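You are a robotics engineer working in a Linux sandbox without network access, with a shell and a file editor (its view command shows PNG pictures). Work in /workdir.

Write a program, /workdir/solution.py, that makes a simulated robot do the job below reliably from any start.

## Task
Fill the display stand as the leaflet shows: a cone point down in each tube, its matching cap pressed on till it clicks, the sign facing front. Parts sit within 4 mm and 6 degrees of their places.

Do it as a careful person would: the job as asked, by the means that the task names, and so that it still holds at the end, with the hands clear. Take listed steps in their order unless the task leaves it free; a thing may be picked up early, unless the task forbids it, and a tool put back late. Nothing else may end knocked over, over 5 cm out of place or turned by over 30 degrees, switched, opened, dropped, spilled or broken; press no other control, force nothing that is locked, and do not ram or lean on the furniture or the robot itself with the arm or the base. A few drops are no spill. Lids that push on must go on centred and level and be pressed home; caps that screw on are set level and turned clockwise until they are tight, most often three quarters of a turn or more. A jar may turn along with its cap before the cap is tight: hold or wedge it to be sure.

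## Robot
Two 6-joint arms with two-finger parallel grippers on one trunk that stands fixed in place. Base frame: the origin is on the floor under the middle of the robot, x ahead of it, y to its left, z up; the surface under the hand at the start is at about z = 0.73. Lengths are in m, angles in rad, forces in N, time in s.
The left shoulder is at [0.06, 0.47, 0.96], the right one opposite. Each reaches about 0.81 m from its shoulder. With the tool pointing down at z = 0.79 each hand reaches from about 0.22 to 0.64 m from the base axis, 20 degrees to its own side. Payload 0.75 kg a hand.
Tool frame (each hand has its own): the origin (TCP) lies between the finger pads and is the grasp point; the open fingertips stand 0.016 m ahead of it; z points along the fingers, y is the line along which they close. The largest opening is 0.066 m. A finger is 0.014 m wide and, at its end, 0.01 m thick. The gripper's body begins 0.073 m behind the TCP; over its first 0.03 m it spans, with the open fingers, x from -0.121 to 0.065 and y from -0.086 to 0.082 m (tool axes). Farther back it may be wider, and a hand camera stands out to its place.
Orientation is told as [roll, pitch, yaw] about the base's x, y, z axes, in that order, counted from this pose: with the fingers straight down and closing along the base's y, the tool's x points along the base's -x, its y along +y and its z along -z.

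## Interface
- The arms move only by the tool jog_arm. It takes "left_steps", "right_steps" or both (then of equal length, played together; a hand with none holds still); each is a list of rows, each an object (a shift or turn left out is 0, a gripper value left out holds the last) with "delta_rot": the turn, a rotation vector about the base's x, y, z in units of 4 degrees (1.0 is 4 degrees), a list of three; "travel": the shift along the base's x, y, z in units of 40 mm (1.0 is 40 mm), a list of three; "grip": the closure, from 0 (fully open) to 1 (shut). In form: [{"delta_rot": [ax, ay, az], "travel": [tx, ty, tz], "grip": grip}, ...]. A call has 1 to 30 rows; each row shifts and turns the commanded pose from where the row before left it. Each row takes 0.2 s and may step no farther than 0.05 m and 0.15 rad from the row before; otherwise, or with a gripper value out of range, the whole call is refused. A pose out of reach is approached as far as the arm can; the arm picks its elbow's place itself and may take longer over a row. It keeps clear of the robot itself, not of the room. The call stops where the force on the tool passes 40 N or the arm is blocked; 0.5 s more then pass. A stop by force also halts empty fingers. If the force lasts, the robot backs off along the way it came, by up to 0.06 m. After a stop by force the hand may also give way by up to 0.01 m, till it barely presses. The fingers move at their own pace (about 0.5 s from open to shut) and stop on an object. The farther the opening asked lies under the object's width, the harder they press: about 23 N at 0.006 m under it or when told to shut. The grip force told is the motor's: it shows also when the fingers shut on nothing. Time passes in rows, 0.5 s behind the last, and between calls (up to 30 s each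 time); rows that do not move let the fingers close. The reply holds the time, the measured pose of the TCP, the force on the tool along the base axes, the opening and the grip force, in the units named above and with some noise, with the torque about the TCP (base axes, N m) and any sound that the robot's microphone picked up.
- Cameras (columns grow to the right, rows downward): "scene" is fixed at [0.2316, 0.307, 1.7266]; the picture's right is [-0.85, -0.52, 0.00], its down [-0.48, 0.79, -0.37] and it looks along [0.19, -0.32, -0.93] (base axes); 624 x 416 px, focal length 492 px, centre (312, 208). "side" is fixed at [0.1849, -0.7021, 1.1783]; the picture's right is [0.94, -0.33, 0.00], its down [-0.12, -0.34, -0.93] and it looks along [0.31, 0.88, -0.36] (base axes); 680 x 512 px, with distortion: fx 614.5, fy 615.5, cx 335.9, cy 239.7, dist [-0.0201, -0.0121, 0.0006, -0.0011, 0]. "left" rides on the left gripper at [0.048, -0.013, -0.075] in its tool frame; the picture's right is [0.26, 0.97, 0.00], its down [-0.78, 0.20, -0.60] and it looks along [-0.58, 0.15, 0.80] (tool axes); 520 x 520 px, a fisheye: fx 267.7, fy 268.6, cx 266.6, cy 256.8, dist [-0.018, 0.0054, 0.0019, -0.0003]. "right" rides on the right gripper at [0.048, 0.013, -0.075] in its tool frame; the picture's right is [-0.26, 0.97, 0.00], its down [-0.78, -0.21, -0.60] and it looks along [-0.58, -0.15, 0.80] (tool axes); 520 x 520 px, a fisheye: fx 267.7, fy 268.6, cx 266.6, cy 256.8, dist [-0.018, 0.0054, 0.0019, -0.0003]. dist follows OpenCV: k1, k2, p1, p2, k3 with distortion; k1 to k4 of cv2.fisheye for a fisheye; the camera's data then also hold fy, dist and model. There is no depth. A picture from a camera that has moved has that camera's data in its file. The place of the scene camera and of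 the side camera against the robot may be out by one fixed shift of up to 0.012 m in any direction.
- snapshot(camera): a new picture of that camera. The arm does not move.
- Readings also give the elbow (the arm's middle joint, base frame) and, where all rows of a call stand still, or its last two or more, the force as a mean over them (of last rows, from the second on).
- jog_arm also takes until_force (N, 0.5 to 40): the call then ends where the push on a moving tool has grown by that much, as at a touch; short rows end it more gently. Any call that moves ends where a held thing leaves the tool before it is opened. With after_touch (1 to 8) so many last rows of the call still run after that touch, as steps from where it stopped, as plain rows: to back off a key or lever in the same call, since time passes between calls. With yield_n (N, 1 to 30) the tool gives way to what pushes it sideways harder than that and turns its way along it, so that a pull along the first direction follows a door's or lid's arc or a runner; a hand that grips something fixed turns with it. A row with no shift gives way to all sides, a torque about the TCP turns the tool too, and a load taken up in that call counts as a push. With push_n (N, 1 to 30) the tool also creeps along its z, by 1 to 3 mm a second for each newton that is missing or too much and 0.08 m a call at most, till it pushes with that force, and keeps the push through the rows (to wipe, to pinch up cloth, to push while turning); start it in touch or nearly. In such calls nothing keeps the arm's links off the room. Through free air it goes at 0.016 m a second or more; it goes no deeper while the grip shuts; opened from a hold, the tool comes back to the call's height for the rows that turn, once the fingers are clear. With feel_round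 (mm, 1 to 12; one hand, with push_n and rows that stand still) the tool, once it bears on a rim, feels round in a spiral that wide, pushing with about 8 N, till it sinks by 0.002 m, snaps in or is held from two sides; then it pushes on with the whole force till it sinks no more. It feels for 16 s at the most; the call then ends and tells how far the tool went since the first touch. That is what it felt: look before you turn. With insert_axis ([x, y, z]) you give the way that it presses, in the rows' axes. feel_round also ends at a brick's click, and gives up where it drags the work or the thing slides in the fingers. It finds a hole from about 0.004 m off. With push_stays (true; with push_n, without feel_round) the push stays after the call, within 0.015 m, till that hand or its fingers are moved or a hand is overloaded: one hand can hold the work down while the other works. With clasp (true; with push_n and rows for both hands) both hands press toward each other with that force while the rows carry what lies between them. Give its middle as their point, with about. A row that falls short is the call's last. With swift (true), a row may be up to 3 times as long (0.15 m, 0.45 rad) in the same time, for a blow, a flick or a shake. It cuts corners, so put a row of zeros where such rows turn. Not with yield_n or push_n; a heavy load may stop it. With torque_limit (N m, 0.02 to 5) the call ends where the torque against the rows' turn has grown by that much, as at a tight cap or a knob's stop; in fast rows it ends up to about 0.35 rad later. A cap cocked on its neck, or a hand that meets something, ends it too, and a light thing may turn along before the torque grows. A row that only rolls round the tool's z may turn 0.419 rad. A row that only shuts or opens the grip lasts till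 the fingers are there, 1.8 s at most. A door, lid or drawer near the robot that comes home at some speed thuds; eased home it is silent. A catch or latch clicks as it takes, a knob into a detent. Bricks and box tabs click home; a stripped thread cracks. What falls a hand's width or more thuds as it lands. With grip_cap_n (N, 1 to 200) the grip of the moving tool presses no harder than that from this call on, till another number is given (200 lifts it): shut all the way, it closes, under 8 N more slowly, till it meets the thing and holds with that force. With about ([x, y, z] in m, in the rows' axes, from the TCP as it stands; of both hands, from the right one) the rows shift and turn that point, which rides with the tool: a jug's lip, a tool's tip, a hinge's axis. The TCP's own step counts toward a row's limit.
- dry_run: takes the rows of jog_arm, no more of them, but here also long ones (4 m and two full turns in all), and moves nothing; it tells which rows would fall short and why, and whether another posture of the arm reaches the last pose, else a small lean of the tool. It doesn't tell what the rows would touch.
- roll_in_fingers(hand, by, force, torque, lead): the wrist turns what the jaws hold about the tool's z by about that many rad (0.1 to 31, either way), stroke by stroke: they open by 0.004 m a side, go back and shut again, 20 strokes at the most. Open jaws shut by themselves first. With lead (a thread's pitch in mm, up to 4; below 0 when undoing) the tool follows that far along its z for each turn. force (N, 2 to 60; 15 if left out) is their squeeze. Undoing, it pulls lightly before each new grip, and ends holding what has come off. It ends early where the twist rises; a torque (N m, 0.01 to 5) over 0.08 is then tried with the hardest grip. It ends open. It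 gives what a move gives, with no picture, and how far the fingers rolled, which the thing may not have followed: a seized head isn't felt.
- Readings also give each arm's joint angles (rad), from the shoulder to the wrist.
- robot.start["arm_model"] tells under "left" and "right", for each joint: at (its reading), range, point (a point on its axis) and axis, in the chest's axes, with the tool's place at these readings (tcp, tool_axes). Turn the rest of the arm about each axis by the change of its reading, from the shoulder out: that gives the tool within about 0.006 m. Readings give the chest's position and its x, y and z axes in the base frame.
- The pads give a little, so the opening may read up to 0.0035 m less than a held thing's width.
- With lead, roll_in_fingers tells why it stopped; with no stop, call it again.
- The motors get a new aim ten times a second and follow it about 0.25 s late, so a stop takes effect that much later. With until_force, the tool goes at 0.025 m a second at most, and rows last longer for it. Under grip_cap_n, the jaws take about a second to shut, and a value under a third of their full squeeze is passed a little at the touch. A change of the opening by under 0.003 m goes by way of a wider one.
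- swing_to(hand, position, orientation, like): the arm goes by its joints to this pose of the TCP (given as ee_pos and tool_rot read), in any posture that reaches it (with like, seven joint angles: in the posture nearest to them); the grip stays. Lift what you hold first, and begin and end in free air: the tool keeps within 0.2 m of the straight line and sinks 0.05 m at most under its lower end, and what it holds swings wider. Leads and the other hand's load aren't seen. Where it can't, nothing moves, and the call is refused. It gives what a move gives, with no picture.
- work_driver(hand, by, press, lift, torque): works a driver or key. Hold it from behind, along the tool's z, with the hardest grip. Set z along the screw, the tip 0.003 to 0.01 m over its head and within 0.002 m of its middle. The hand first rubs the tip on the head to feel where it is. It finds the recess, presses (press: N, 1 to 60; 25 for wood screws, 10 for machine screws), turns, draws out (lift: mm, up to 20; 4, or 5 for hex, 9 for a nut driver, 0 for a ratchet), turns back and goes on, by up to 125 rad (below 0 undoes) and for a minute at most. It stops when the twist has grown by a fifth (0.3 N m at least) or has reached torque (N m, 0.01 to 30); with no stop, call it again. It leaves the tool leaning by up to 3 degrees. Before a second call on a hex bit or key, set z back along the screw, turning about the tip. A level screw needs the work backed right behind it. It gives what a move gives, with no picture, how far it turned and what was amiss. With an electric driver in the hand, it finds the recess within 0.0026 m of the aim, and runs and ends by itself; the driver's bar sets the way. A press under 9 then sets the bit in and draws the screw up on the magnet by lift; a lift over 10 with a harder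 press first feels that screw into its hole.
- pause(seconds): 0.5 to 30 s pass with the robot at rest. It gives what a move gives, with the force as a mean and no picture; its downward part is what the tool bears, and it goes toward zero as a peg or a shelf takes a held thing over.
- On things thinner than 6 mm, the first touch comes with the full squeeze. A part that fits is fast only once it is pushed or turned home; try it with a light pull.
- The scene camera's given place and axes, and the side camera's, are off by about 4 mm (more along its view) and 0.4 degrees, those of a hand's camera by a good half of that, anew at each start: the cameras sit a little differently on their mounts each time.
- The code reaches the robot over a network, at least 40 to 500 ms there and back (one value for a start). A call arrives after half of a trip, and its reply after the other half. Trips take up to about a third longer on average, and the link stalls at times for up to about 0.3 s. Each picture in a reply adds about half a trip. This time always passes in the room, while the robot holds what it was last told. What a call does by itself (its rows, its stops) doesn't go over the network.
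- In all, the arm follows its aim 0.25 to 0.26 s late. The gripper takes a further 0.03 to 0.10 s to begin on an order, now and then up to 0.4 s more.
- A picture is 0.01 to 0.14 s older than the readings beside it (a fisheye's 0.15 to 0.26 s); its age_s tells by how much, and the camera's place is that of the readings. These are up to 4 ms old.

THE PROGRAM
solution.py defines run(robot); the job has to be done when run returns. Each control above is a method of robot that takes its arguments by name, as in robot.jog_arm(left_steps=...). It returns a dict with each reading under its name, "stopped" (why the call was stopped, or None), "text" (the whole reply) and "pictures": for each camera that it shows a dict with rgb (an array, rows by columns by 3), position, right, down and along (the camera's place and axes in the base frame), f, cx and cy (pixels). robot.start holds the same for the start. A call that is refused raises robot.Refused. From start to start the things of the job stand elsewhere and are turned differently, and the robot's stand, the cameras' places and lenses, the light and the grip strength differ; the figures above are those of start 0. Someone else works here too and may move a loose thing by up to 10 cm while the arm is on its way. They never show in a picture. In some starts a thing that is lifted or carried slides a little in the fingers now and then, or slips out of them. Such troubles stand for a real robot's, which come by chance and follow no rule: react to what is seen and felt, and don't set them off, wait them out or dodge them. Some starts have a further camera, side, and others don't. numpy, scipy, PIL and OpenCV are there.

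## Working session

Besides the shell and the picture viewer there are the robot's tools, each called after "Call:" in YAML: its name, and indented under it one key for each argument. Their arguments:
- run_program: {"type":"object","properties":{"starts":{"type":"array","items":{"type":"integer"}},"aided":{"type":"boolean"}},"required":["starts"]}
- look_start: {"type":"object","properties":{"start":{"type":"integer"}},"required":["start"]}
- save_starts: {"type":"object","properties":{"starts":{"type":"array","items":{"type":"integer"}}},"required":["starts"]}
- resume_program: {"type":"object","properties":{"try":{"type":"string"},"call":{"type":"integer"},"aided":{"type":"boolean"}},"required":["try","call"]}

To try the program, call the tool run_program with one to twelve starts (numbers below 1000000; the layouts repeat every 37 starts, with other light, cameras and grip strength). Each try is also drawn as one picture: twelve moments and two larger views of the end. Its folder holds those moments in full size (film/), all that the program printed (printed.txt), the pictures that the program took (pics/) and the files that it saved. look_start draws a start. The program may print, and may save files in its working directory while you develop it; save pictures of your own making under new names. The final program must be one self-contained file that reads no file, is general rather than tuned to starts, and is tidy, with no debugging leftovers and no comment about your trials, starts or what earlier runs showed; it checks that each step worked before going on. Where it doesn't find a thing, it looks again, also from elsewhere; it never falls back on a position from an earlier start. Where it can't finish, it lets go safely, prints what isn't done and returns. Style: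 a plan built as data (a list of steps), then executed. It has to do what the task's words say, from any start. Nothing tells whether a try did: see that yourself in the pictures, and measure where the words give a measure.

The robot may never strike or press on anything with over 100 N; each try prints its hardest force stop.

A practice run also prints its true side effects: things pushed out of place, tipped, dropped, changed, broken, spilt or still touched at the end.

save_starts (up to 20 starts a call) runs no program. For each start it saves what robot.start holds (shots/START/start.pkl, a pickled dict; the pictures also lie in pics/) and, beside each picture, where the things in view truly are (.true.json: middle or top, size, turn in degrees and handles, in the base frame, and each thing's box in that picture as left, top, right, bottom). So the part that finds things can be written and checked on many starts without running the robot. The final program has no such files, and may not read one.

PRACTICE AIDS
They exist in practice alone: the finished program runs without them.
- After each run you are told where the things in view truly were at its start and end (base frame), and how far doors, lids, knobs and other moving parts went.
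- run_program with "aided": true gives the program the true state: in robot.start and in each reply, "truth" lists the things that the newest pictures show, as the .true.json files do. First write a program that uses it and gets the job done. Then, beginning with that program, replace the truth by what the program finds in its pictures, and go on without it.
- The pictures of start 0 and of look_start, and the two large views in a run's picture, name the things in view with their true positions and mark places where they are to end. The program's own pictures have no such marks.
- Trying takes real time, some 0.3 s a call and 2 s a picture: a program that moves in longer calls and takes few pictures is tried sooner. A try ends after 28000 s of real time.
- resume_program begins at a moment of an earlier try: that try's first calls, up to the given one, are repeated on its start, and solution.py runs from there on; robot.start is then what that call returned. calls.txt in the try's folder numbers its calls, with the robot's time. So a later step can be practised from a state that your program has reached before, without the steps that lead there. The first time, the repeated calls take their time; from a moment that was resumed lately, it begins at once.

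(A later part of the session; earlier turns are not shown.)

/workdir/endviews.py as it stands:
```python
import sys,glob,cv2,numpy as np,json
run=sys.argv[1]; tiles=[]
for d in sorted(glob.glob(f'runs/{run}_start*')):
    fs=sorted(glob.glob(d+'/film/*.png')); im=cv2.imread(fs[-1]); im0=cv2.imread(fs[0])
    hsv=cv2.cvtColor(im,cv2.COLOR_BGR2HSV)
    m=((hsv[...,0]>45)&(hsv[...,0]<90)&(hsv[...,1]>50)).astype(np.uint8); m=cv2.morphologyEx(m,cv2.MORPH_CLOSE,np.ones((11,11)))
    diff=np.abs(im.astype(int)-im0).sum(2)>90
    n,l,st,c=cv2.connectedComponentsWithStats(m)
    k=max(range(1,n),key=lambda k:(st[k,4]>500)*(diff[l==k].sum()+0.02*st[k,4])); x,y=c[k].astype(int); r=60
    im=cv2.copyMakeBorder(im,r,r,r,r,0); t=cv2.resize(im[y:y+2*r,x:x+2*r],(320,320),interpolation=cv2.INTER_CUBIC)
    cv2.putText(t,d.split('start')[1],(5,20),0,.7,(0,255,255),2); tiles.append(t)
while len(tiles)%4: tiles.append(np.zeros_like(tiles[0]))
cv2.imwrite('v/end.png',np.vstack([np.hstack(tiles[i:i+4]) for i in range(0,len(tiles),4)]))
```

Call:
run_program:
  starts: [457,458,459,460,461,462,463,464,465,466,467,480]

```text
start 457: the program ran to its end; ended at 960 s after 393 calls; force stops 0; side effects: none; picture: runs/038_start457/film.png
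truly, at the start (base frame, m): display stand middle [0.556, 0.018, 0.758], turned -178.0 degrees; clear tube middle [0.504, 0.265, 0.795], turned -94.0 degrees; brown cone middle [0.42, -0.097, 0.792], turned -116.0 degrees; clear tube middle [0.501, 0.219, 0.795], turned -94.0 degrees; white cone middle [0.339, -0.057, 0.792], turned -116.0 degrees; clear tube middle [0.497, 0.174, 0.795], turned -94.0 degrees; pink cone middle [0.379, -0.077, 0.792], turned -116.0 degrees; clear tube middle [0.55, 0.262, 0.795], turned -94.0 degrees; brown cone middle [0.403, -0.131, 0.792], turned -116.0 degrees; clear tube middle [0.547, 0.216, 0.795], turned -94.0 degrees; white cone middle [0.322, -0.092, 0.792], turned -116.0 degrees; clear tube middle [0.543, 0.17, 0.795], turned -94.0 degrees; pink cone middle [0.362, -0.111, 0.792], turned -116.0 degrees; sign middle [0.56, -0.216, 0.757], turned -104.0 degrees; brown cap middle [0.298, 0.073, 0.738], turned -96.0 degrees; white cap middle [0.293, 0.277, 0.738], turned 14.0 degrees
truly, at the end (base frame, m): display stand middle [0.556, 0.018, 0.758], turned -178.0 degrees; clear tube middle [0.51, 0.029, 0.797], turned -83.0 degrees; brown cone middle [0.599, 0.032, 0.797], turned -106.0 degrees; clear tube middle [0.511, -0.019, 0.816], turned -179.0 degrees; white cone middle [0.554, 0.03, 0.796], turned -46.0 degrees; clear tube middle [0.601, 0.031, 0.797], turned 171.0 degrees; pink cone middle [0.511, 0.03, 0.796], turned -93.0 degrees; clear tube middle [0.602, -0.017, 0.816], turned -45.0 degrees; brown cone middle [0.603, -0.017, 0.816], turned 122.0 degrees; clear tube middle [0.556, -0.018, 0.816], turned -34.0 degrees; white cone middle [0.558, -0.017, 0.817], turned -63.0 degrees; clear tube middle [0.555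, 0.03, 0.797], turned -166.0 degrees; pink cone middle [0.509, -0.018, 0.817], turned -119.0 degrees; sign middle [0.554, 0.067, 0.757], turned -178.0 degrees; brown cap middle [0.601, 0.031, 0.853], turned 26.0 degrees; white cap middle [0.556, -0.018, 0.873], turned -104.0 degrees
done

start 458: the program ran to its end; ended at 958 s after 422 calls; force stops 0; side effects: none; picture: runs/038_start458/film.png
truly, at the start (base frame, m): display stand middle [0.549, 0.034, 0.758], turned 50.0 degrees; clear tube middle [0.639, 0.354, 0.795], turned -109.0 degrees; brown cone middle [0.526, -0.114, 0.792], turned -83.0 degrees; clear tube middle [0.624, 0.311, 0.795], turned -109.0 degrees; white cone middle [0.437, -0.126, 0.792], turned -83.0 degrees; clear tube middle [0.609, 0.267, 0.795], turned -109.0 degrees; pink cone middle [0.481, -0.12, 0.792], turned -83.0 degrees; clear tube middle [0.682, 0.339, 0.795], turned -109.0 degrees; brown cone middle [0.531, -0.152, 0.792], turned -83.0 degrees; clear tube middle [0.667, 0.296, 0.795], turned -109.0 degrees; white cone middle [0.442, -0.164, 0.792], turned -83.0 degrees; clear tube middle [0.652, 0.252, 0.795], turned -109.0 degrees; pink cone middle [0.486, -0.158, 0.792], turned -83.0 degrees; sign middle [0.524, -0.289, 0.757], turned -111.0 degrees; brown cap middle [0.449, 0.199, 0.738], turned -110.0 degrees; white cap middle [0.528, 0.328, 0.738], turned -101.0 degrees
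truly, at the end (base frame, m): display stand middle [0.549, 0.034, 0.758], turned 50.0 degrees; clear tube middle [0.529, -0.009, 0.797], turned -95.0 degrees; brown cone middle [0.491, 0.023, 0.817], turned -98.0 degrees; clear tube middle [0.558, 0.027, 0.797], turned -106.0 degrees; white cone middle [0.556, 0.029, 0.797], turned -46.0 degrees; clear tube middle [0.492, 0.023, 0.816], turned -130.0 degrees; pink cone middle [0.553, 0.095, 0.817], turned -152.0 degrees; clear tube middle [0.588, 0.061, 0.797], turned -119.0 degrees; brown cone middle [0.527, -0.008, 0.797], turned -95.0 degrees; clear tube middle [0.552, 0.093, 0.816], turned -119.0 degrees; white cone middle [0.52, 0.056, 0.817], turned 1.0 degrees; clear tube middle [0.522, 0.058, 0.816], turned -119.0 degrees; pink cone middle [0.587, 0.06, 0.796], turned -130.0 degrees; sign middle [0.586, 0.003, 0.757], turned 50.0 degrees; brown cap middle [0.492, 0.023, 0.873], turned -74.0 degrees; white cap middle [0.558, 0.027, 0.853], turned -78.0 degrees
done

start 459: the program ran to its end; ended at 871 s after 436 calls; force stops 0; side effects: none; picture: runs/038_start459/film.png
truly, at the start (base frame, m): display stand middle [0.461, 0.043, 0.758], turned 163.0 degrees; clear tube middle [0.59, 0.34, 0.795], turned -102.0 degrees; brown cone middle [0.592, -0.103, 0.792], turned -82.0 degrees; clear tube middle [0.58, 0.295, 0.795], turned -102.0 degrees; white cone middle [0.503, -0.115, 0.792], turned -82.0 degrees; clear tube middle [0.57, 0.25, 0.795], turned -102.0 degrees; pink cone middle [0.548, -0.109, 0.792], turned -82.0 degrees; clear tube middle [0.635, 0.33, 0.795], turned -102.0 degrees; brown cone middle [0.597, -0.141, 0.792], turned -82.0 degrees; clear tube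 middle [0.625, 0.285, 0.795], turned -102.0 degrees; white cone middle [0.508, -0.153, 0.792], turned -82.0 degrees; clear tube middle [0.615, 0.24, 0.795], turned -102.0 degrees; pink cone middle [0.553, -0.147, 0.792], turned -82.0 degrees; sign middle [0.382, -0.182, 0.757], turned -55.0 degrees; brown cap middle [0.39, 0.165, 0.738], turned -88.0 degrees; white cap middle [0.468, 0.366, 0.738], turned -76.0 degrees
truly, at the end (base frame, m): display stand middle [0.461, 0.043, 0.758], turned 163.0 degrees; clear tube middle [0.508, 0.04, 0.797], turned -102.0 degrees; brown cone middle [0.506, 0.04, 0.797], turned -42.0 degrees; clear tube middle [0.465, 0.054, 0.797], turned -89.0 degrees; white cone middle [0.449, 0.008, 0.817], turned -92.0 degrees; clear tube middle [0.421, 0.068, 0.797], turned -126.0 degrees; pink cone middle [0.405, 0.022, 0.816], turned -69.0 degrees; clear tube middle [0.494, -0.005, 0.816], turned -114.0 degrees; brown cone middle [0.495, -0.006, 0.817], turned -73.0 degrees; clear tube middle [0.45, 0.008, 0.816], turned -98.0 degrees; white cone middle [0.463, 0.055, 0.797], turned -119.0 degrees; clear tube middle [0.407, 0.022, 0.816], turned -129.0 degrees; pink cone middle [0.419, 0.068, 0.797], turned -95.0 degrees; sign middle [0.474, 0.089, 0.757], turned 163.0 degrees; brown cap middle [0.494, -0.005, 0.873], turned -153.0 degrees; white cap middle [0.465, 0.054, 0.853], turned -165.0 degrees
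done

start 460: the program ran to its end; ended at 723 s after 356 calls; force stops 0; side effects: none; picture: runs/038_start460/film.png
truly, at the start (base frame, m): display stand middle [0.323, 0.041, 0.758], turned -30.0 degrees; clear tube middle [0.482, 0.336, 0.795], turned -104.0 degrees; brown cone middle [0.409, -0.098, 0.792], turned -80.0 degrees; clear tube middle [0.471, 0.291, 0.795], turned -104.0 degrees; white cone middle [0.321, -0.113, 0.792], turned -80.0 degrees; clear tube middle [0.46, 0.246, 0.795], turned -104.0 degrees; pink cone middle [0.365, -0.106, 0.792], turned -80.0 degrees; clear tube middle [0.527, 0.325, 0.795], turned -104.0 degrees; brown cone middle [0.416, -0.136, 0.792], turned -80.0 degrees; clear tube middle [0.516, 0.28, 0.795], turned -104.0 degrees; white cone middle [0.327, -0.151, 0.792], turned -80.0 degrees; clear tube middle [0.505, 0.235, 0.795], turned -104.0 degrees; pink cone middle [0.371, -0.143, 0.792], turned -80.0 degrees; sign middle [0.452, -0.284, 0.757], turned -118.0 degrees; brown cap middle [0.324, 0.17, 0.738], turned -109.0 degrees; white cap middle [0.381, 0.347, 0.738], turned -102.0 degrees
truly, at the end (base frame, m): display stand middle [0.323, 0.041, 0.758], turned -30.0 degrees; clear tube middle [0.357, 0.007, 0.797], turned -101.0 degrees; brown cone middle [0.301, 0.093, 0.817], turned -55.0 degrees; clear tube middle [0.318, 0.03, 0.797], turned -101.0 degrees; white cone middle [0.342, 0.07, 0.817], turned -102.0 degrees; clear tube middle [0.277, 0.053, 0.797], turned -138.0 degrees; pink cone middle [0.381, 0.047, 0.817], turned -51.0 degrees; clear tube middle [0.381, 0.049, 0.816], turned -102.0 degrees; brown cone middle [0.277, 0.053, 0.796], turned -72.0 degrees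; clear tube middle [0.342, 0.072, 0.816], turned -102.0 degrees; white cone middle [0.317, 0.031, 0.796], turned -66.0 degrees; clear tube middle [0.301, 0.095, 0.816], turned -126.0 degrees; pink cone middle [0.358, 0.008, 0.797], turned -78.0 degrees; sign middle [0.299, -0.001, 0.757], turned -30.0 degrees; brown cap middle [0.301, 0.095, 0.873], turned 160.0 degrees; white cap middle [0.318, 0.03, 0.853], turned -144.0 degrees
done

start 461: the program ran to its end; ended at 750 s after 371 calls; force stops 0; side effects: none; picture: runs/038_start461/film.png
truly, at the start (base frame, m): display stand middle [0.406, 0.082, 0.758], turned 13.0 degrees; clear tube middle [0.559, 0.325, 0.795], turned -92.0 degrees; brown cone middle [0.516, -0.084, 0.792], turned -94.0 degrees; clear tube middle [0.558, 0.279, 0.795], turned -92.0 degrees; white cone middle [0.426, -0.078, 0.792], turned -94.0 degrees; clear tube middle [0.556, 0.233, 0.795], turned -92.0 degrees; pink cone middle [0.471, -0.081, 0.792], turned -94.0 degrees; clear tube middle [0.605, 0.323, 0.795], turned -92.0 degrees; brown cone middle [0.513, -0.122, 0.792], turned -94.0 degrees; clear tube middle [0.603, 0.277, 0.795], turned -92.0 degrees; white cone middle [0.424, -0.116, 0.792], turned -94.0 degrees; clear tube middle [0.602, 0.231, 0.795], turned -92.0 degrees; pink cone middle [0.469, -0.119, 0.792], turned -94.0 degrees; sign middle [0.418, -0.251, 0.757], turned -84.0 degrees; brown cap middle [0.349, 0.192, 0.738], turned -74.0 degrees; white cap middle [0.417, 0.359, 0.738], turned -88.0 degrees
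truly, at the end (base frame, m): display stand middle [0.406, 0.082, 0.758], turned 13.0 degrees; clear tube middle [0.453, 0.08, 0.797], turned -95.0 degrees; brown cone middle [0.353, 0.106, 0.816], turned -60.0 degrees; clear tube middle [0.408, 0.07, 0.797], turned -83.0 degrees; white cone middle [0.408, 0.07, 0.796], turned -112.0 degrees; clear tube middle [0.364, 0.06, 0.797], turned -107.0 degrees; pink cone middle [0.441, 0.128, 0.817], turned -47.0 degrees; clear tube middle [0.443, 0.127, 0.816], turned -82.0 degrees; brown cone middle [0.364, 0.06, 0.796], turned -93.0 degrees; clear tube middle [0.398, 0.117, 0.816], turned -95.0 degrees; white cone middle [0.397, 0.118, 0.817], turned 15.0 degrees; clear tube middle [0.354, 0.106, 0.816], turned -119.0 degrees; pink cone middle [0.453, 0.081, 0.796], turned -119.0 degrees; sign middle [0.418, 0.035, 0.757], turned 13.0 degrees; brown cap middle [0.354, 0.106, 0.873], turned 12.0 degrees; white cap middle [0.408, 0.07, 0.853], turned -111.0 degrees
done

start 462: the program ran to its end; ended at 803 s after 352 calls; force stops 0; side effects: none; picture: runs/038_start462/film.png
truly, at the start (base frame, m): display stand middle [0.29, 0.029, 0.758], turned -10.0 degrees; clear tube middle [0.447, 0.264, 0.795], turned -73.0 degrees; brown cone middle [0.512, -0.125, 0.792], turned -103.0 degrees; clear tube middle [0.46, 0.22, 0.795], turned -73.0 degrees; white cone middle [0.424, -0.105, 0.792], turned -103.0 degrees; clear tube middle [0.474, 0.177, 0.795], turned -73.0 degrees; pink cone middle [0.468, -0.115, 0.792], turned -103.0 degrees; clear tube middle [0.491, 0.278, 0.795], turned -73.0 degrees; brown cone middle [0.504, -0.162, 0.792], turned -103.0 degrees; clear tube middle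 [0.504, 0.234, 0.795], turned -73.0 degrees; white cone middle [0.416, -0.142, 0.792], turned -103.0 degrees; clear tube middle [0.518, 0.19, 0.795], turned -73.0 degrees; pink cone middle [0.46, -0.152, 0.792], turned -103.0 degrees; sign middle [0.268, -0.288, 0.757], turned -93.0 degrees; brown cap middle [0.207, 0.167, 0.738], turned -103.0 degrees; white cap middle [0.209, 0.261, 0.738], turned -108.0 degrees
truly, at the end (base frame, m): display stand middle [0.29, 0.029, 0.758], turned -10.0 degrees; clear tube middle [0.332, 0.009, 0.797], turned -105.0 degrees; brown cone middle [0.252, 0.075, 0.817], turned -55.0 degrees; clear tube middle [0.241, 0.025, 0.797], turned -118.0 degrees; white cone middle [0.297, 0.063, 0.817], turned -95.0 degrees; clear tube middle [0.296, 0.064, 0.816], turned -107.0 degrees; pink cone middle [0.34, 0.055, 0.816], turned -104.0 degrees; clear tube middle [0.287, 0.016, 0.797], turned -106.0 degrees; brown cone middle [0.241, 0.024, 0.796], turned -69.0 degrees; clear tube middle [0.341, 0.056, 0.816], turned -105.0 degrees; white cone middle [0.286, 0.017, 0.796], turned -78.0 degrees; clear tube middle [0.251, 0.072, 0.816], turned -94.0 degrees; pink cone middle [0.333, 0.008, 0.796], turned -71.0 degrees; sign middle [0.282, -0.019, 0.757], turned -10.0 degrees; brown cap middle [0.251, 0.072, 0.873], turned 19.0 degrees; white cap middle [0.296, 0.064, 0.873], turned 0.0 degrees
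press a pink cap on tube 3: the pink cap is not where it was
done

start 463: the program ran to its end; ended at 739 s after 371 calls; force stops 0; side effects: none; picture: runs/038_start463/film.png
truly, at the start (base frame, m): display stand middle [0.474, 0.05, 0.758], turned 23.0 degrees; clear tube middle [0.598, 0.323, 0.795], turned -121.0 degrees; brown cone middle [0.576, -0.117, 0.792], turned -88.0 degrees; clear tube middle [0.574, 0.283, 0.795], turned -121.0 degrees; white cone middle [0.486, -0.12, 0.792], turned -88.0 degrees; clear tube middle [0.55, 0.244, 0.795], turned -121.0 degrees; pink cone middle [0.531, -0.119, 0.792], turned -88.0 degrees; clear tube middle [0.637, 0.299, 0.795], turned -121.0 degrees; brown cone middle [0.577, -0.155, 0.792], turned -88.0 degrees; clear tube middle [0.613, 0.26, 0.795], turned -121.0 degrees; white cone middle [0.488, -0.158, 0.792], turned -88.0 degrees; clear tube middle [0.59, 0.22, 0.795], turned -121.0 degrees; pink cone middle [0.533, -0.157, 0.792], turned -88.0 degrees; sign middle [0.545, -0.3, 0.757], turned -108.0 degrees; brown cap middle [0.348, 0.213, 0.738], turned 114.0 degrees; white cap middle [0.402, 0.204, 0.738], turned -102.0 degrees
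truly, at the end (base frame, m): display stand middle [0.474, 0.05, 0.758], turned 23.0 degrees; clear tube middle [0.436, 0.021, 0.797], turned -169.0 degrees; brown cone middle [0.418, 0.063, 0.817], turned -86.0 degrees; clear tube middle [0.479, 0.039, 0.797], turned 180.0 degrees; white cone middle [0.479, 0.039, 0.796], turned -132.0 degrees; clear tube middle [0.52, 0.057, 0.797], turned -157.0 degrees; pink cone middle [0.502, 0.1, 0.816], turned -140.0 degrees; clear tube middle [0.418, 0.065, 0.816], turned -157.0 degrees; brown cone middle [0.435, 0.021, 0.796], turned -80.0 degrees; clear tube middle [0.46, 0.083, 0.816], turned -169.0 degrees; white cone middle [0.461, 0.083, 0.816], turned -109.0 degrees; clear tube middle [0.502, 0.101, 0.816], turned -169.0 degrees; pink cone middle [0.519, 0.058, 0.797], turned -130.0 degrees; sign middle [0.492, 0.005, 0.757], turned 23.0 degrees; brown cap middle [0.418, 0.065, 0.873], turned 140.0 degrees; white cap middle [0.479, 0.039, 0.853], turned -64.0 degrees
done

start 464: the program ran to its end; ended at 786 s after 391 calls; force stops 0; side effects: none; picture: runs/038_start464/film.png
truly, at the start (base frame, m): display stand middle [0.458, 0.089, 0.758], turned 42.0 degrees; clear tube middle [0.555, 0.355, 0.795], turned -111.0 degrees; brown cone middle [0.555, -0.072, 0.792], turned -95.0 degrees; clear tube middle [0.538, 0.312, 0.795], turned -111.0 degrees; white cone middle [0.466, -0.064, 0.792], turned -95.0 degrees; clear tube middle [0.521, 0.269, 0.795], turned -111.0 degrees; pink cone middle [0.511, -0.068, 0.792], turned -95.0 degrees; clear tube middle [0.598, 0.338, 0.795], turned -111.0 degrees; brown cone middle [0.552, -0.11, 0.792], turned -95.0 degrees; clear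 tube middle [0.581, 0.295, 0.795], turned -111.0 degrees; white cone middle [0.462, -0.102, 0.792], turned -95.0 degrees; clear tube middle [0.564, 0.252, 0.795], turned -111.0 degrees; pink cone middle [0.507, -0.106, 0.792], turned -95.0 degrees; sign middle [0.57, -0.222, 0.757], turned -126.0 degrees; brown cap middle [0.376, 0.25, 0.738], turned -118.0 degrees; white cap middle [0.318, 0.288, 0.738], turned -98.0 degrees
truly, at the end (base frame, m): display stand middle [0.458, 0.089, 0.758], turned 42.0 degrees; clear tube middle [0.432, 0.05, 0.797], turned -140.0 degrees; brown cone middle [0.4, 0.086, 0.816], turned -80.0 degrees; clear tube middle [0.467, 0.08, 0.797], turned -174.0 degrees; white cone middle [0.466, 0.082, 0.796], turned -144.0 degrees; clear tube middle [0.5, 0.11, 0.797], turned -175.0 degrees; pink cone middle [0.467, 0.146, 0.816], turned -22.0 degrees; clear tube middle [0.4, 0.085, 0.816], turned -139.0 degrees; brown cone middle [0.431, 0.049, 0.796], turned -81.0 degrees; clear tube middle [0.434, 0.117, 0.816], turned -176.0 degrees; white cone middle [0.433, 0.118, 0.817], turned -163.0 degrees; clear tube middle [0.468, 0.147, 0.816], turned -175.0 degrees; pink cone middle [0.5, 0.111, 0.796], turned -129.0 degrees; sign middle [0.489, 0.052, 0.757], turned 42.0 degrees; brown cap middle [0.432, 0.05, 0.853], turned -137.0 degrees; white cap middle [0.467, 0.08, 0.853], turned -67.0 degrees
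done

start 465: the program ran to its end; ended at 796 s after 393 calls; force stops 0; side effects: none; picture: runs/038_start465/film.png
truly, at the start (base frame, m): display stand middle [0.504, 0.029, 0.758], turned 89.0 degrees; clear tube middle [0.564, 0.294, 0.795], turned -104.0 degrees; brown cone middle [0.411, -0.151, 0.792], turned -111.0 degrees; clear tube middle [0.553, 0.249, 0.795], turned -104.0 degrees; white cone middle [0.327, -0.119, 0.792], turned -111.0 degrees; clear tube middle [0.542, 0.205, 0.795], turned -104.0 degrees; pink cone middle [0.369, -0.135, 0.792], turned -111.0 degrees; clear tube middle [0.609, 0.283, 0.795], turned -104.0 degrees; brown cone middle [0.397, -0.187, 0.792], turned -111.0 degrees; clear tube middle [0.598, 0.238, 0.795], turned -104.0 degrees; white cone middle [0.313, -0.154, 0.792], turned -111.0 degrees; clear tube middle [0.587, 0.194, 0.795], turned -104.0 degrees; pink cone middle [0.355, -0.17, 0.792], turned -111.0 degrees; sign middle [0.523, -0.241, 0.757], turned -108.0 degrees; brown cap middle [0.327, 0.173, 0.738], turned -128.0 degrees; white cap middle [0.467, 0.229, 0.738], turned -98.0 degrees
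truly, at the end (base frame, m): display stand middle [0.504, 0.029, 0.758], turned 89.0 degrees; clear tube middle [0.469, 0.076, 0.816], turned -140.0 degrees; brown cone middle [0.467, -0.015, 0.816], turned -128.0 degrees; clear tube middle [0.517, 0.075, 0.797], turned -176.0 degrees; white cone middle [0.517, 0.032, 0.797], turned -93.0 degrees; clear tube middle [0.515, -0.016, 0.797], turned -163.0 degrees; pink cone middle [0.518, 0.073, 0.797], turned -84.0 degrees; clear tube middle [0.468, 0.031, 0.816], turned -140.0 degrees; brown cone middle [0.513, -0.018, 0.797], turned -155.0 degrees; clear tube middle [0.468, -0.015, 0.816], turned -163.0 degrees; white cone middle [0.47, 0.03, 0.817], turned -105.0 degrees; clear tube middle [0.516, 0.029, 0.797], turned -162.0 degrees; pink cone middle [0.468, 0.078, 0.817], turned -171.0 degrees; sign middle [0.553, 0.029, 0.757], turned 89.0 degrees; brown cap middle [0.468, -0.015, 0.873], turned 154.0 degrees; white cap middle [0.516, 0.029, 0.853], turned -152.0 degrees
done

start 466: the program ran to its end; ended at 854 s after 400 calls; force stops 0; side effects: none; picture: runs/038_start466/film.png
truly, at the start (base frame, m): display stand middle [0.308, -0.02, 0.758], turned 102.0 degrees; clear tube middle [0.502, 0.271, 0.795], turned -90.0 degrees; brown cone middle [0.467, -0.149, 0.792], turned -89.0 degrees; clear tube middle [0.502, 0.225, 0.795], turned -90.0 degrees; white cone middle [0.377, -0.15, 0.792], turned -89.0 degrees; clear tube middle [0.503, 0.179, 0.795], turned -90.0 degrees; pink cone middle [0.422, -0.149, 0.792], turned -89.0 degrees; clear tube middle [0.548, 0.271, 0.795], turned -90.0 degrees; brown cone middle [0.468, -0.187, 0.792], turned -89.0 degrees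; clear tube middle [0.548, 0.225, 0.795], turned -90.0 degrees; white cone middle [0.378, -0.188, 0.792], turned -89.0 degrees; clear tube middle [0.549, 0.179, 0.795], turned -90.0 degrees; pink cone middle [0.423, -0.187, 0.792], turned -89.0 degrees; sign middle [0.468, -0.324, 0.757], turned -99.0 degrees; brown cap middle [0.417, 0.152, 0.738], turned -125.0 degrees; white cap middle [0.291, 0.174, 0.738], turned -60.0 degrees
truly, at the end (base frame, m): display stand middle [0.308, -0.02, 0.758], turned 102.0 degrees; clear tube middle [0.328, -0.063, 0.797], turned -114.0 degrees; brown cone middle [0.279, -0.075, 0.817], turned -60.0 degrees; clear tube middle [0.319, -0.018, 0.797], turned -114.0 degrees; white cone middle [0.317, -0.018, 0.797], turned -84.0 degrees; clear tube middle [0.309, 0.026, 0.797], turned -127.0 degrees; pink cone middle [0.262, 0.016, 0.817], turned -68.0 degrees; clear tube middle [0.281, -0.073, 0.816], turned -114.0 degrees; brown cone middle [0.326, -0.063, 0.797], turned -86.0 degrees; clear tube middle [0.272, -0.027, 0.816], turned -113.0 degrees; white cone middle [0.271, -0.027, 0.816], turned -66.0 degrees; clear tube middle [0.263, 0.017, 0.816], turned -127.0 degrees; pink cone middle [0.309, 0.027, 0.796], turned -66.0 degrees; sign middle [0.355, -0.011, 0.757], turned 102.0 degrees; brown cap middle [0.328, -0.063, 0.853], turned -143.0 degrees; white cap middle [0.319, -0.018, 0.853], turned -43.0 degrees
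done

start 467: the program ran to its end; ended at 894 s after 399 calls; force stops 0; side effects: none; picture: runs/038_start467/film.png
truly, at the start (base frame, m): display stand middle [0.558, -0.013, 0.758], turned -87.0 degrees; clear tube middle [0.619, 0.212, 0.795], turned -76.0 degrees; brown cone middle [0.573, -0.152, 0.792], turned -85.0 degrees; clear tube middle [0.63, 0.167, 0.795], turned -76.0 degrees; white cone middle [0.483, -0.16, 0.792], turned -85.0 degrees; clear tube middle [0.642, 0.123, 0.795], turned -76.0 degrees; pink cone middle [0.528, -0.156, 0.792], turned -85.0 degrees; clear tube middle [0.663, 0.223, 0.795], turned -76.0 degrees; brown cone middle [0.576, -0.19, 0.792], turned -85.0 degrees; clear tube middle [0.675, 0.179, 0.795], turned -76.0 degrees; white cone middle [0.486, -0.198, 0.792], turned -85.0 degrees; clear tube middle [0.686, 0.134, 0.795], turned -76.0 degrees; pink cone middle [0.531, -0.194, 0.792], turned -85.0 degrees; sign middle [0.555, -0.302, 0.757], turned -54.0 degrees; brown cap middle [0.504, 0.12, 0.738], turned -122.0 degrees; white cap middle [0.622, 0.308, 0.738], turned -101.0 degrees
truly, at the end (base frame, m): display stand middle [0.557, -0.012, 0.758], turned -87.0 degrees; clear tube middle [0.548, -0.058, 0.797], turned -51.0 degrees; brown cone middle [0.591, 0.038, 0.817], turned -123.0 degrees; clear tube middle [0.546, -0.013, 0.797], turned -75.0 degrees; white cone middle [0.547, -0.013, 0.796], turned -15.0 degrees; clear tube middle [0.594, -0.01, 0.816], turned -51.0 degrees; pink cone middle [0.595, -0.057, 0.816], turned -147.0 degrees; clear tube middle [0.544, 0.033, 0.797], turned -87.0 degrees; brown cone middle [0.545, 0.034, 0.796], turned -123.0 degrees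; clear tube middle [0.596, -0.056, 0.816], turned -161.0 degrees; white cone middle [0.595, -0.009, 0.816], turned 18.0 degrees; clear tube middle [0.59, 0.036, 0.816], turned -123.0 degrees; pink cone middle [0.547, -0.059, 0.796], turned -152.0 degrees; sign middle [0.509, -0.013, 0.757], turned -87.0 degrees; brown cap middle [0.544, 0.033, 0.853], turned -89.0 degrees; white cap middle [0.546, -0.013, 0.853], turned -91.0 degrees
done

start 480: the program ran to its end; ended at 839 s after 402 calls; force stops 0; side effects: none; picture: runs/038_start480/film.png
truly, at the start (base frame, m): display stand middle [0.48, 0.086, 0.758], turned 35.0 degrees; clear tube middle [0.511, 0.335, 0.795], turned -63.0 degrees; brown cone middle [0.401, -0.06, 0.792], turned -66.0 degrees; clear tube middle [0.532, 0.294, 0.795], turned -63.0 degrees; white cone middle [0.319, -0.097, 0.792], turned -66.0 degrees; clear tube middle [0.553, 0.253, 0.795], turned -63.0 degrees; pink cone middle [0.36, -0.079, 0.792], turned -66.0 degrees; clear tube middle [0.552, 0.356, 0.795], turned -63.0 degrees; brown cone middle [0.416, -0.095, 0.792], turned -66.0 degrees; clear tube middle [0.573, 0.315, 0.795], turned -63.0 degrees; white cone middle [0.334, -0.132, 0.792], turned -66.0 degrees; clear tube middle [0.594, 0.275, 0.795], turned -63.0 degrees; pink cone middle [0.375, -0.113, 0.792], turned -66.0 degrees; sign middle [0.528, -0.179, 0.757], turned -97.0 degrees; brown cap middle [0.297, 0.134, 0.738], turned 151.0 degrees; white cap middle [0.292, 0.325, 0.738], turned -105.0 degrees
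truly, at the end (base frame, m): display stand middle [0.48, 0.086, 0.758], turned 35.0 degrees; clear tube middle [0.45, 0.05, 0.797], turned -97.0 degrees; brown cone middle [0.449, 0.052, 0.797], turned -70.0 degrees; clear tube middle [0.422, 0.089, 0.816], turned -85.0 degrees; white cone middle [0.488, 0.078, 0.796], turned -45.0 degrees; clear tube middle [0.525, 0.103, 0.797], turned -74.0 degrees; pink cone middle [0.525, 0.105, 0.797], turned -37.0 degrees; clear tube middle [0.498, 0.142, 0.816], turned -84.0 degrees; brown cone middle [0.42, 0.089, 0.817], turned -14.0 degrees; clear tube middle [0.46, 0.116, 0.816], turned -96.0 degrees; white cone middle [0.459, 0.117, 0.817], turned -70.0 degrees; clear tube middle [0.487, 0.077, 0.797], turned -73.0 degrees; pink cone middle [0.497, 0.143, 0.817], turned -51.0 degrees; sign middle [0.507, 0.046, 0.757], turned 35.0 degrees; brown cap middle [0.45, 0.05, 0.853], turned 162.0 degrees; white cap middle [0.46, 0.116, 0.873], turned -118.0 degrees
done
```

```bash
cd /workdir && cmp solution.py cand_038.py && echo same && cp cand_038.py good_038.py && wc -l solution.py && python endviews.py 038 && ls -la v/end.png
```

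```text
same
2345 solution.py
-rw-r--r-- 1 agent agent 1361612 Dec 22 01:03 v/end.png
```

View /workdir/v/end.png

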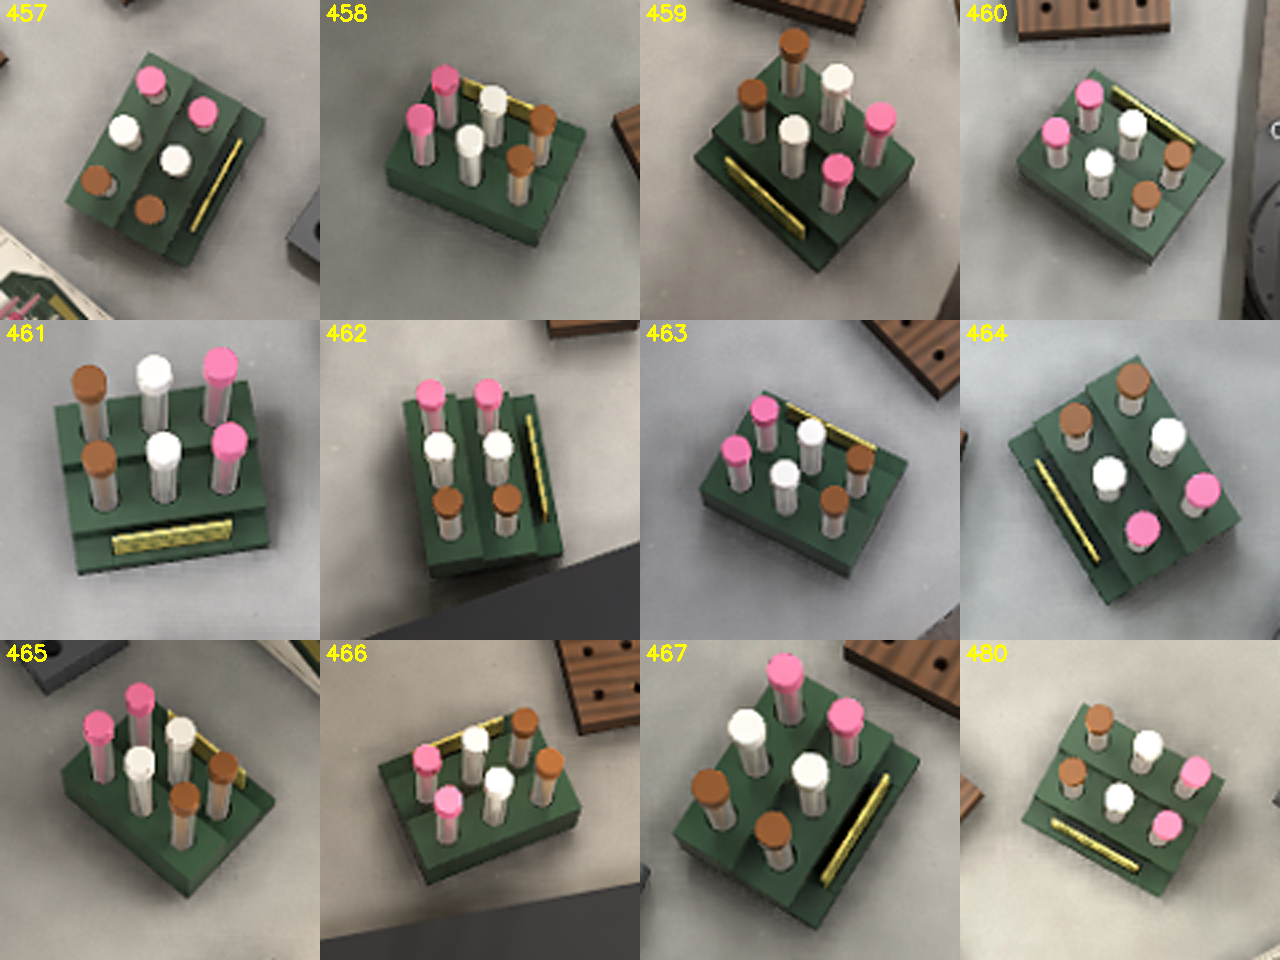

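```bash
cd /workdir && ls && cat endviews.py && sed -n 1,120p solution.py
```

```text
__pycache__
a1.pkl
a2.pkl
build.py
cand1.py
cand_027.py
cand_029.py
cand_032.py
cand_036.py
cand_038.py
caps.pkl
caps2.pkl
dev.py
devsol.py
droptest.py
dump.py
e1.py
e2.py
e3.py
e4.py
e5.py
e6.py
ed.py
endviews.py
exp.py
fing.pkl
geomfit.py
good_026.py
good_027.py
good_032.py
good_036.py
good_038.py
held.py
m0.txt
m1.txt
m2.txt
mont.py
multi.py
pics
plot.py
runs
shots
show.py
signlast.pkl
solution.py
src
src_bak1
src_bak2
src_bak3
src_bak4
src_bak5
src_bak6
src_bak7
src_bak8
start0
stats.py
t1.py
t10.py
t100.py
t101.py
t102.py
t11.py
t12.py
t13.py
t14.py
t15.py
t16.py
t17.py
t18.py
t19.py
t2.py
t20.py
t21.py
t22.py
t23.py
t24.py
t25.py
t26.py
t27.py
t28.py
t29.py
t3.py
t30.py
t31.py
t32.py
t33.py
t34.py
t35.py
t36.py
t37.py
t38.py
t39.py
t4.py
t40.py
t41.py
t42.py
t43.py
t44.py
t45.py
t46.py
t47.py
t48.py
t49.py
t5.py
t50.py
t51.py
t52.py
t53.py
t54.py
t55.py
t56.py
t57.py
t58.py
t59.py
t6.py
t60.py
t61.py
t62.py
t63.py
t64.py
t65.py
t66.py
t67.py
t68.py
t69.py
t7.py
t70.py
t71.py
t72.py
t73.py
t74.py
t75.pkl
t75.py
t76.py
t77.py
t78.py
t79.py
t8.py
t80.py
t81.py
t82.py
t83.py
t84.py
t85.py
t86.py
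t87.py
t88.py
t89.py
t9.py
t90.pkl
t90.py
t91.py
t92.py
t93.py
t94.py
t95.py
t96.py
t97.py
t98.py
t99.py
truth.py
v
import sys,glob,cv2,numpy as np,json
run=sys.argv[1]; tiles=[]
for d in sorted(glob.glob(f'runs/{run}_start*')):
    fs=sorted(glob.glob(d+'/film/*.png')); im=cv2.imread(fs[-1]); im0=cv2.imread(fs[0])
    hsv=cv2.cvtColor(im,cv2.COLOR_BGR2HSV)
    m=((hsv[...,0]>45)&(hsv[...,0]<90)&(hsv[...,1]>50)).astype(np.uint8); m=cv2.morphologyEx(m,cv2.MORPH_CLOSE,np.ones((11,11)))
    diff=np.abs(im.astype(int)-im0).sum(2)>90
    n,l,st,c=cv2.connectedComponentsWithStats(m)
    k=max(range(1,n),key=lambda k:(st[k,4]>500)*(diff[l==k].sum()+0.02*st[k,4])); x,y=c[k].astype(int); r=60
    im=cv2.copyMakeBorder(im,r,r,r,r,0); t=cv2.resize(im[y:y+2*r,x:x+2*r],(320,320),interpolation=cv2.INTER_CUBIC)
    cv2.putText(t,d.split('start')[1],(5,20),0,.7,(0,255,255),2); tiles.append(t)
while len(tiles)%4: tiles.append(np.zeros_like(tiles[0]))
cv2.imwrite('v/end.png',np.vstack([np.hstack(tiles[i:i+4]) for i in range(0,len(tiles),4)]))
"""Fill the display stand: tubes, cones, caps and sign, in the leaflet's order."""
import contextlib
import itertools
from dataclasses import dataclass
from functools import cached_property, lru_cache

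import cv2
import numpy as np
from scipy import ndimage
from scipy.spatial import ConvexHull, cKDTree
from scipy.spatial.transform import Rotation


class Trouble(Exception):
    """A step did not go as planned."""


# ---------------------------------------------------------------- geometry

UP = np.array([0.0, 0.0, 1.0])
TOOL_DOWN = np.diag([-1.0, 1.0, -1.0])
ALL_WAYS = np.array([np.divide(way, np.linalg.norm(way)) for way in itertools.product((-1, 0, 1), repeat=3) if any(way)])


def first(items):
    return items[0]


def unit(v):
    v = np.asarray(v, float)
    return v / np.maximum(np.linalg.norm(v, axis=-1, keepdims=True), 1e-12)


def wrap(a):
    return (a + np.pi) % (2 * np.pi) - np.pi


def rot(v):
    return cv2.Rodrigues(np.asarray(v, float))[0]


def rotvec(R):
    return Rotation.from_matrix(R).as_rotvec()


def pose(R=None, p=(0, 0, 0)):
    T = np.eye(4)
    if R is not None:
        T[:3, :3] = R
    T[:3, 3] = p
    return T


def flat_pose(x, y, yaw, z):
    return pose(rot([0, 0, yaw]), [x, y, z])


def yaw_of(T):
    return np.arctan2(T[1, 0], T[0, 0])


def inv(T):
    return pose(T[:3, :3].T, -T[:3, :3].T @ T[:3, 3])


def apply(T, P):
    return np.asarray(P, float) @ T[:3, :3].T + T[:3, 3]


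def shifted(T, d):
    return pose(T[:3, :3], T[:3, 3] + d)


def nudged(T, v):
    """T shifted by v[:3] and turned about its own origin by v[3:], in the outer axes."""
    return pose(rot(v[3:]) @ T[:3, :3], T[:3, 3] + v[:3])


def gap(A, B):
    """The shift and turn that take A to B."""
    return np.r_[B[:3, 3] - A[:3, 3], rotvec(B[:3, :3] @ A[:3, :3].T)]


def tool_axes(heading, tilt):
    """Fingers pointing along the heading, tilted up from straight down; the jaws close level."""
    return rot([0, 0, heading]) @ rot([0, -tilt, 0]) @ TOOL_DOWN


def nearest_rotation(M):
    U, _, Vt = np.linalg.svd(M)
    return U @ Vt


class Picture:
    """A picture with its lens; T is the camera's pose as the robot tells it."""

    def __init__(self, data):
        self.rgb = np.ascontiguousarray(data["rgb"])
        self.height, self.width = self.rgb.shape[:2]
        self.focal = np.array([data["f"], data.get("fy", data["f"])], float)
        self.centre = np.array([data["cx"], data["cy"]], float) - 0.5
        self.fisheye = data.get("model") == "fisheye"
        self.dist = np.array(data.get("dist", np.zeros(5)), float)
        axes = np.column_stack([data["right"], data["down"], data["along"]])
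        self.T = pose(nearest_rotation(axes), data["position"])

    def _fisheye_radius(self, angle):
        s, k = angle * angle, self.dist
        return angle * (1 + s * (k[0] + s * (k[1] + s * (k[2] + s * k[3]))))

    def _distort(self, xy):
        k1, k2, p1, p2, k3 = self.dist
        x, y = xy[..., 0], xy[..., 1]
        s = np.minimum(x * x + y * y, 1.5)
        g = 1 + s * (k1 + s * (k2 + s * k3))
        return np.stack([x * g + 2 * p1 * x * y + p2 * (s + 2 * x * x),
                         y * g + p1 * (s + 2 * y * y) + 2 * p2 * x * y], -1)

    def pixels(self, P):
        """Pixels of points given in the camera's axes."""
```

```bash
cd /workdir && grep -nEi "open\(|pickle|imread|imwrite|np\.load|np\.save|truth|debug|TODO|trial|earlier run|start [0-9]" solution.py; echo "--- comments:"; grep -n "#" solution.py | head -60; echo "--- tail:"; tail -n 110 solution.py
```

```text
--- comments:
18:# ---------------------------------------------------------------- geometry
133:# -------------------------------------------------------------- kinematics
205:# ------------------------------------------------- fitting outlines to pictures
206:#
207:# An outline is an array of samples, each three vectors in a body's own axes: a point on an edge,
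208:# the edge's direction and the way to its brighter side (zero where either side may be brighter).
367:# ------------------------------------------------------------------ shapes
368:#
369:# Each shape stands on the origin of its own axes, z up; faint is the contrast at which its edges begin to count.
500:# The hand, in the tool's axes. The fingers lie a little off the tool's axis, toward the camera.
544:# ------------------------------------------------------ what is known of the room
545:#
546:# One Gaussian state holds the errors of both arms' readings and of every body's place.
547:# Each outline that is fitted to a picture narrows it.
895:# ----------------------------------------------------------- finding things
896:#
897:# A picture is redrawn as seen from straight above, once for each level at which a shape has marks.
898:# The marks (edges and patches of colour) are then tried at every place and turn.
1137:# ------------------------------------------------------------------ moving
1138:#
1139:# A joint stays put till its aim leaves a band of friction, and then trails the aim by the band's edge.
1140:# The aims are given with that lag added; the lag is learnt from where the joints come to rest.
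1323:# ---------------------------------------------------------------- planning
1665:# ------------------------------------------------- getting about and looking
1894:# ---------------------------------------------------------- handling parts
2290:# ---------------------------------------------------------------- the plan
--- tail:
            error = self.measure_sign()
            if error is None or np.abs(error[3:5]).max() < 0.06:
                return error is not None
            overshoot += 0.005 * error[3]
            self.straighten_sign(error, overshoot)
        raise Trouble("the sign won't stand upright")

    def shows(self, view, part):
        """Whether a view shows a part in its place. An empty tube looks white too, so a white cone needs a sharp outline."""
        if part.shape is not CONE:
            return self.check(view, part, 0.55)
        is_sharp = self.check(view, part, 0.72)
        return cone_colour(view, part) == part.colour and (is_sharp or part.colour != "white")

    def is_seen(self, part):
        """Whether a part shows on the stand, from where the nearer hand is or else from other sides."""
        here = self.observe(self.arms_near(part)[0], self.stand)
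        return any(self.shows(view, part) for view in itertools.chain([here], self.close_views(part, self.stand, tilt=0.5)))

    def install(self, shape, seat):
        """Bring a part of this kind to a seat of the stand, and see that it is there."""
        if (shape, seat) not in self.placed:
            {TUBE: self.set_tube, CONE: self.set_cone, CAP: self.set_cap, SIGN: self.set_sign}[shape](seat)
        self.seek([self.stand])
        part = self.placed[shape, seat]
        if not (self.sign_stands() if shape is SIGN else self.is_seen(part)):
            self.placed.pop((shape, seat)).lose()
            raise Trouble(f"the {part.name} is not in its place")

    def seat_order(self, side):
        """The lower tier before the upper, each from the far end, so that the hand passes over the least."""
        far = np.linalg.norm(apply(self.stand.pose(), STAND.seats) - SHOULDER[side], axis=1)
        return sorted(range(len(far)), key=lambda seat: (STAND.seats[seat, 2], -far[seat]))

    def recover(self):
        for arm in self.arms.values():
            with contextlib.suppress(Trouble):
                self.rise(arm)

    def put_back(self):
        """Return the parts that are still held to the racks that they came from."""
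        for part in filter(None, map(self.held, self.arms.values())):
            if part.home:
                rack, place = part.home
                carry = self.bring(part, rack, [(0, place)])
                self.sink(carry, rack.shape.height - place[2, 3])
                carry.arm.jaws(GRIPS[part.shape].to_let_go)
                rest(part, rack, place)

    def empty_hands(self):
        for part in filter(None, map(self.held, self.arms.values())):
            self.set_down(part, Room(self.world).free_spots())


# ---------------------------------------------------------------- the plan

ATTEMPTS = 7


@dataclass
class Step:
    label: str
    action: object
    args: tuple = ()


def opening_steps(job):
    return [Step("find the things and read the leaflet", job.survey)] + [
        Step(f"learn the {side} arm's errors", job.calibrate, (side,)) for side in ("right", "left")]


def filling_steps(job):
    colours = job.colours
    return ([Step("clear the caps from round the stand", job.free_caps)]
            + [Step(f"stand a tube in hole {k + 1}", job.install, (TUBE, k)) for k in job.seat_order("left")]
            + [Step("tell the cones' colours", job.sort_cones)]
            + [Step(f"put a {colours[k]} cone in tube {k + 1}", job.install, (CONE, k)) for k in job.seat_order("right")]
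            + [Step(f"press a {colours[k]} cap on tube {k + 1}", job.install, (CAP, k)) for k in job.seat_order("left")]
            + [Step("tell the sign's front", job.read_sign), Step("stand the sign in its slot", job.install, (SIGN, 0))])


def closing_steps(job):
    return [Step("put held parts back in their racks", job.put_back),
            Step("set down what is still held", job.empty_hands),
            Step("take the hands clear", job.park_both)]


def attempt(job, step):
    """Try a step till it has worked; False where it never does."""
    for _ in range(ATTEMPTS):
        try:
            step.action(*step.args)
            return True
        except (Trouble, np.linalg.LinAlgError) as trouble:
            print(f"{step.label}: {trouble}")
            job.recover()
    return False


def execute(job, steps):
    """Take steps in their order, up to one that can't be done; returns those that are left."""
    return list(itertools.dropwhile(lambda step: attempt(job, step), steps))


def run(robot):
    job = Job(robot)
    left = execute(job, opening_steps(job))
    left = left + [Step("fill the stand", None)] if left else execute(job, filling_steps(job))
    left += [step for step in closing_steps(job) if not attempt(job, step)]
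    print("not done: " + "; ".join(step.label for step in left) if left else "done")
```

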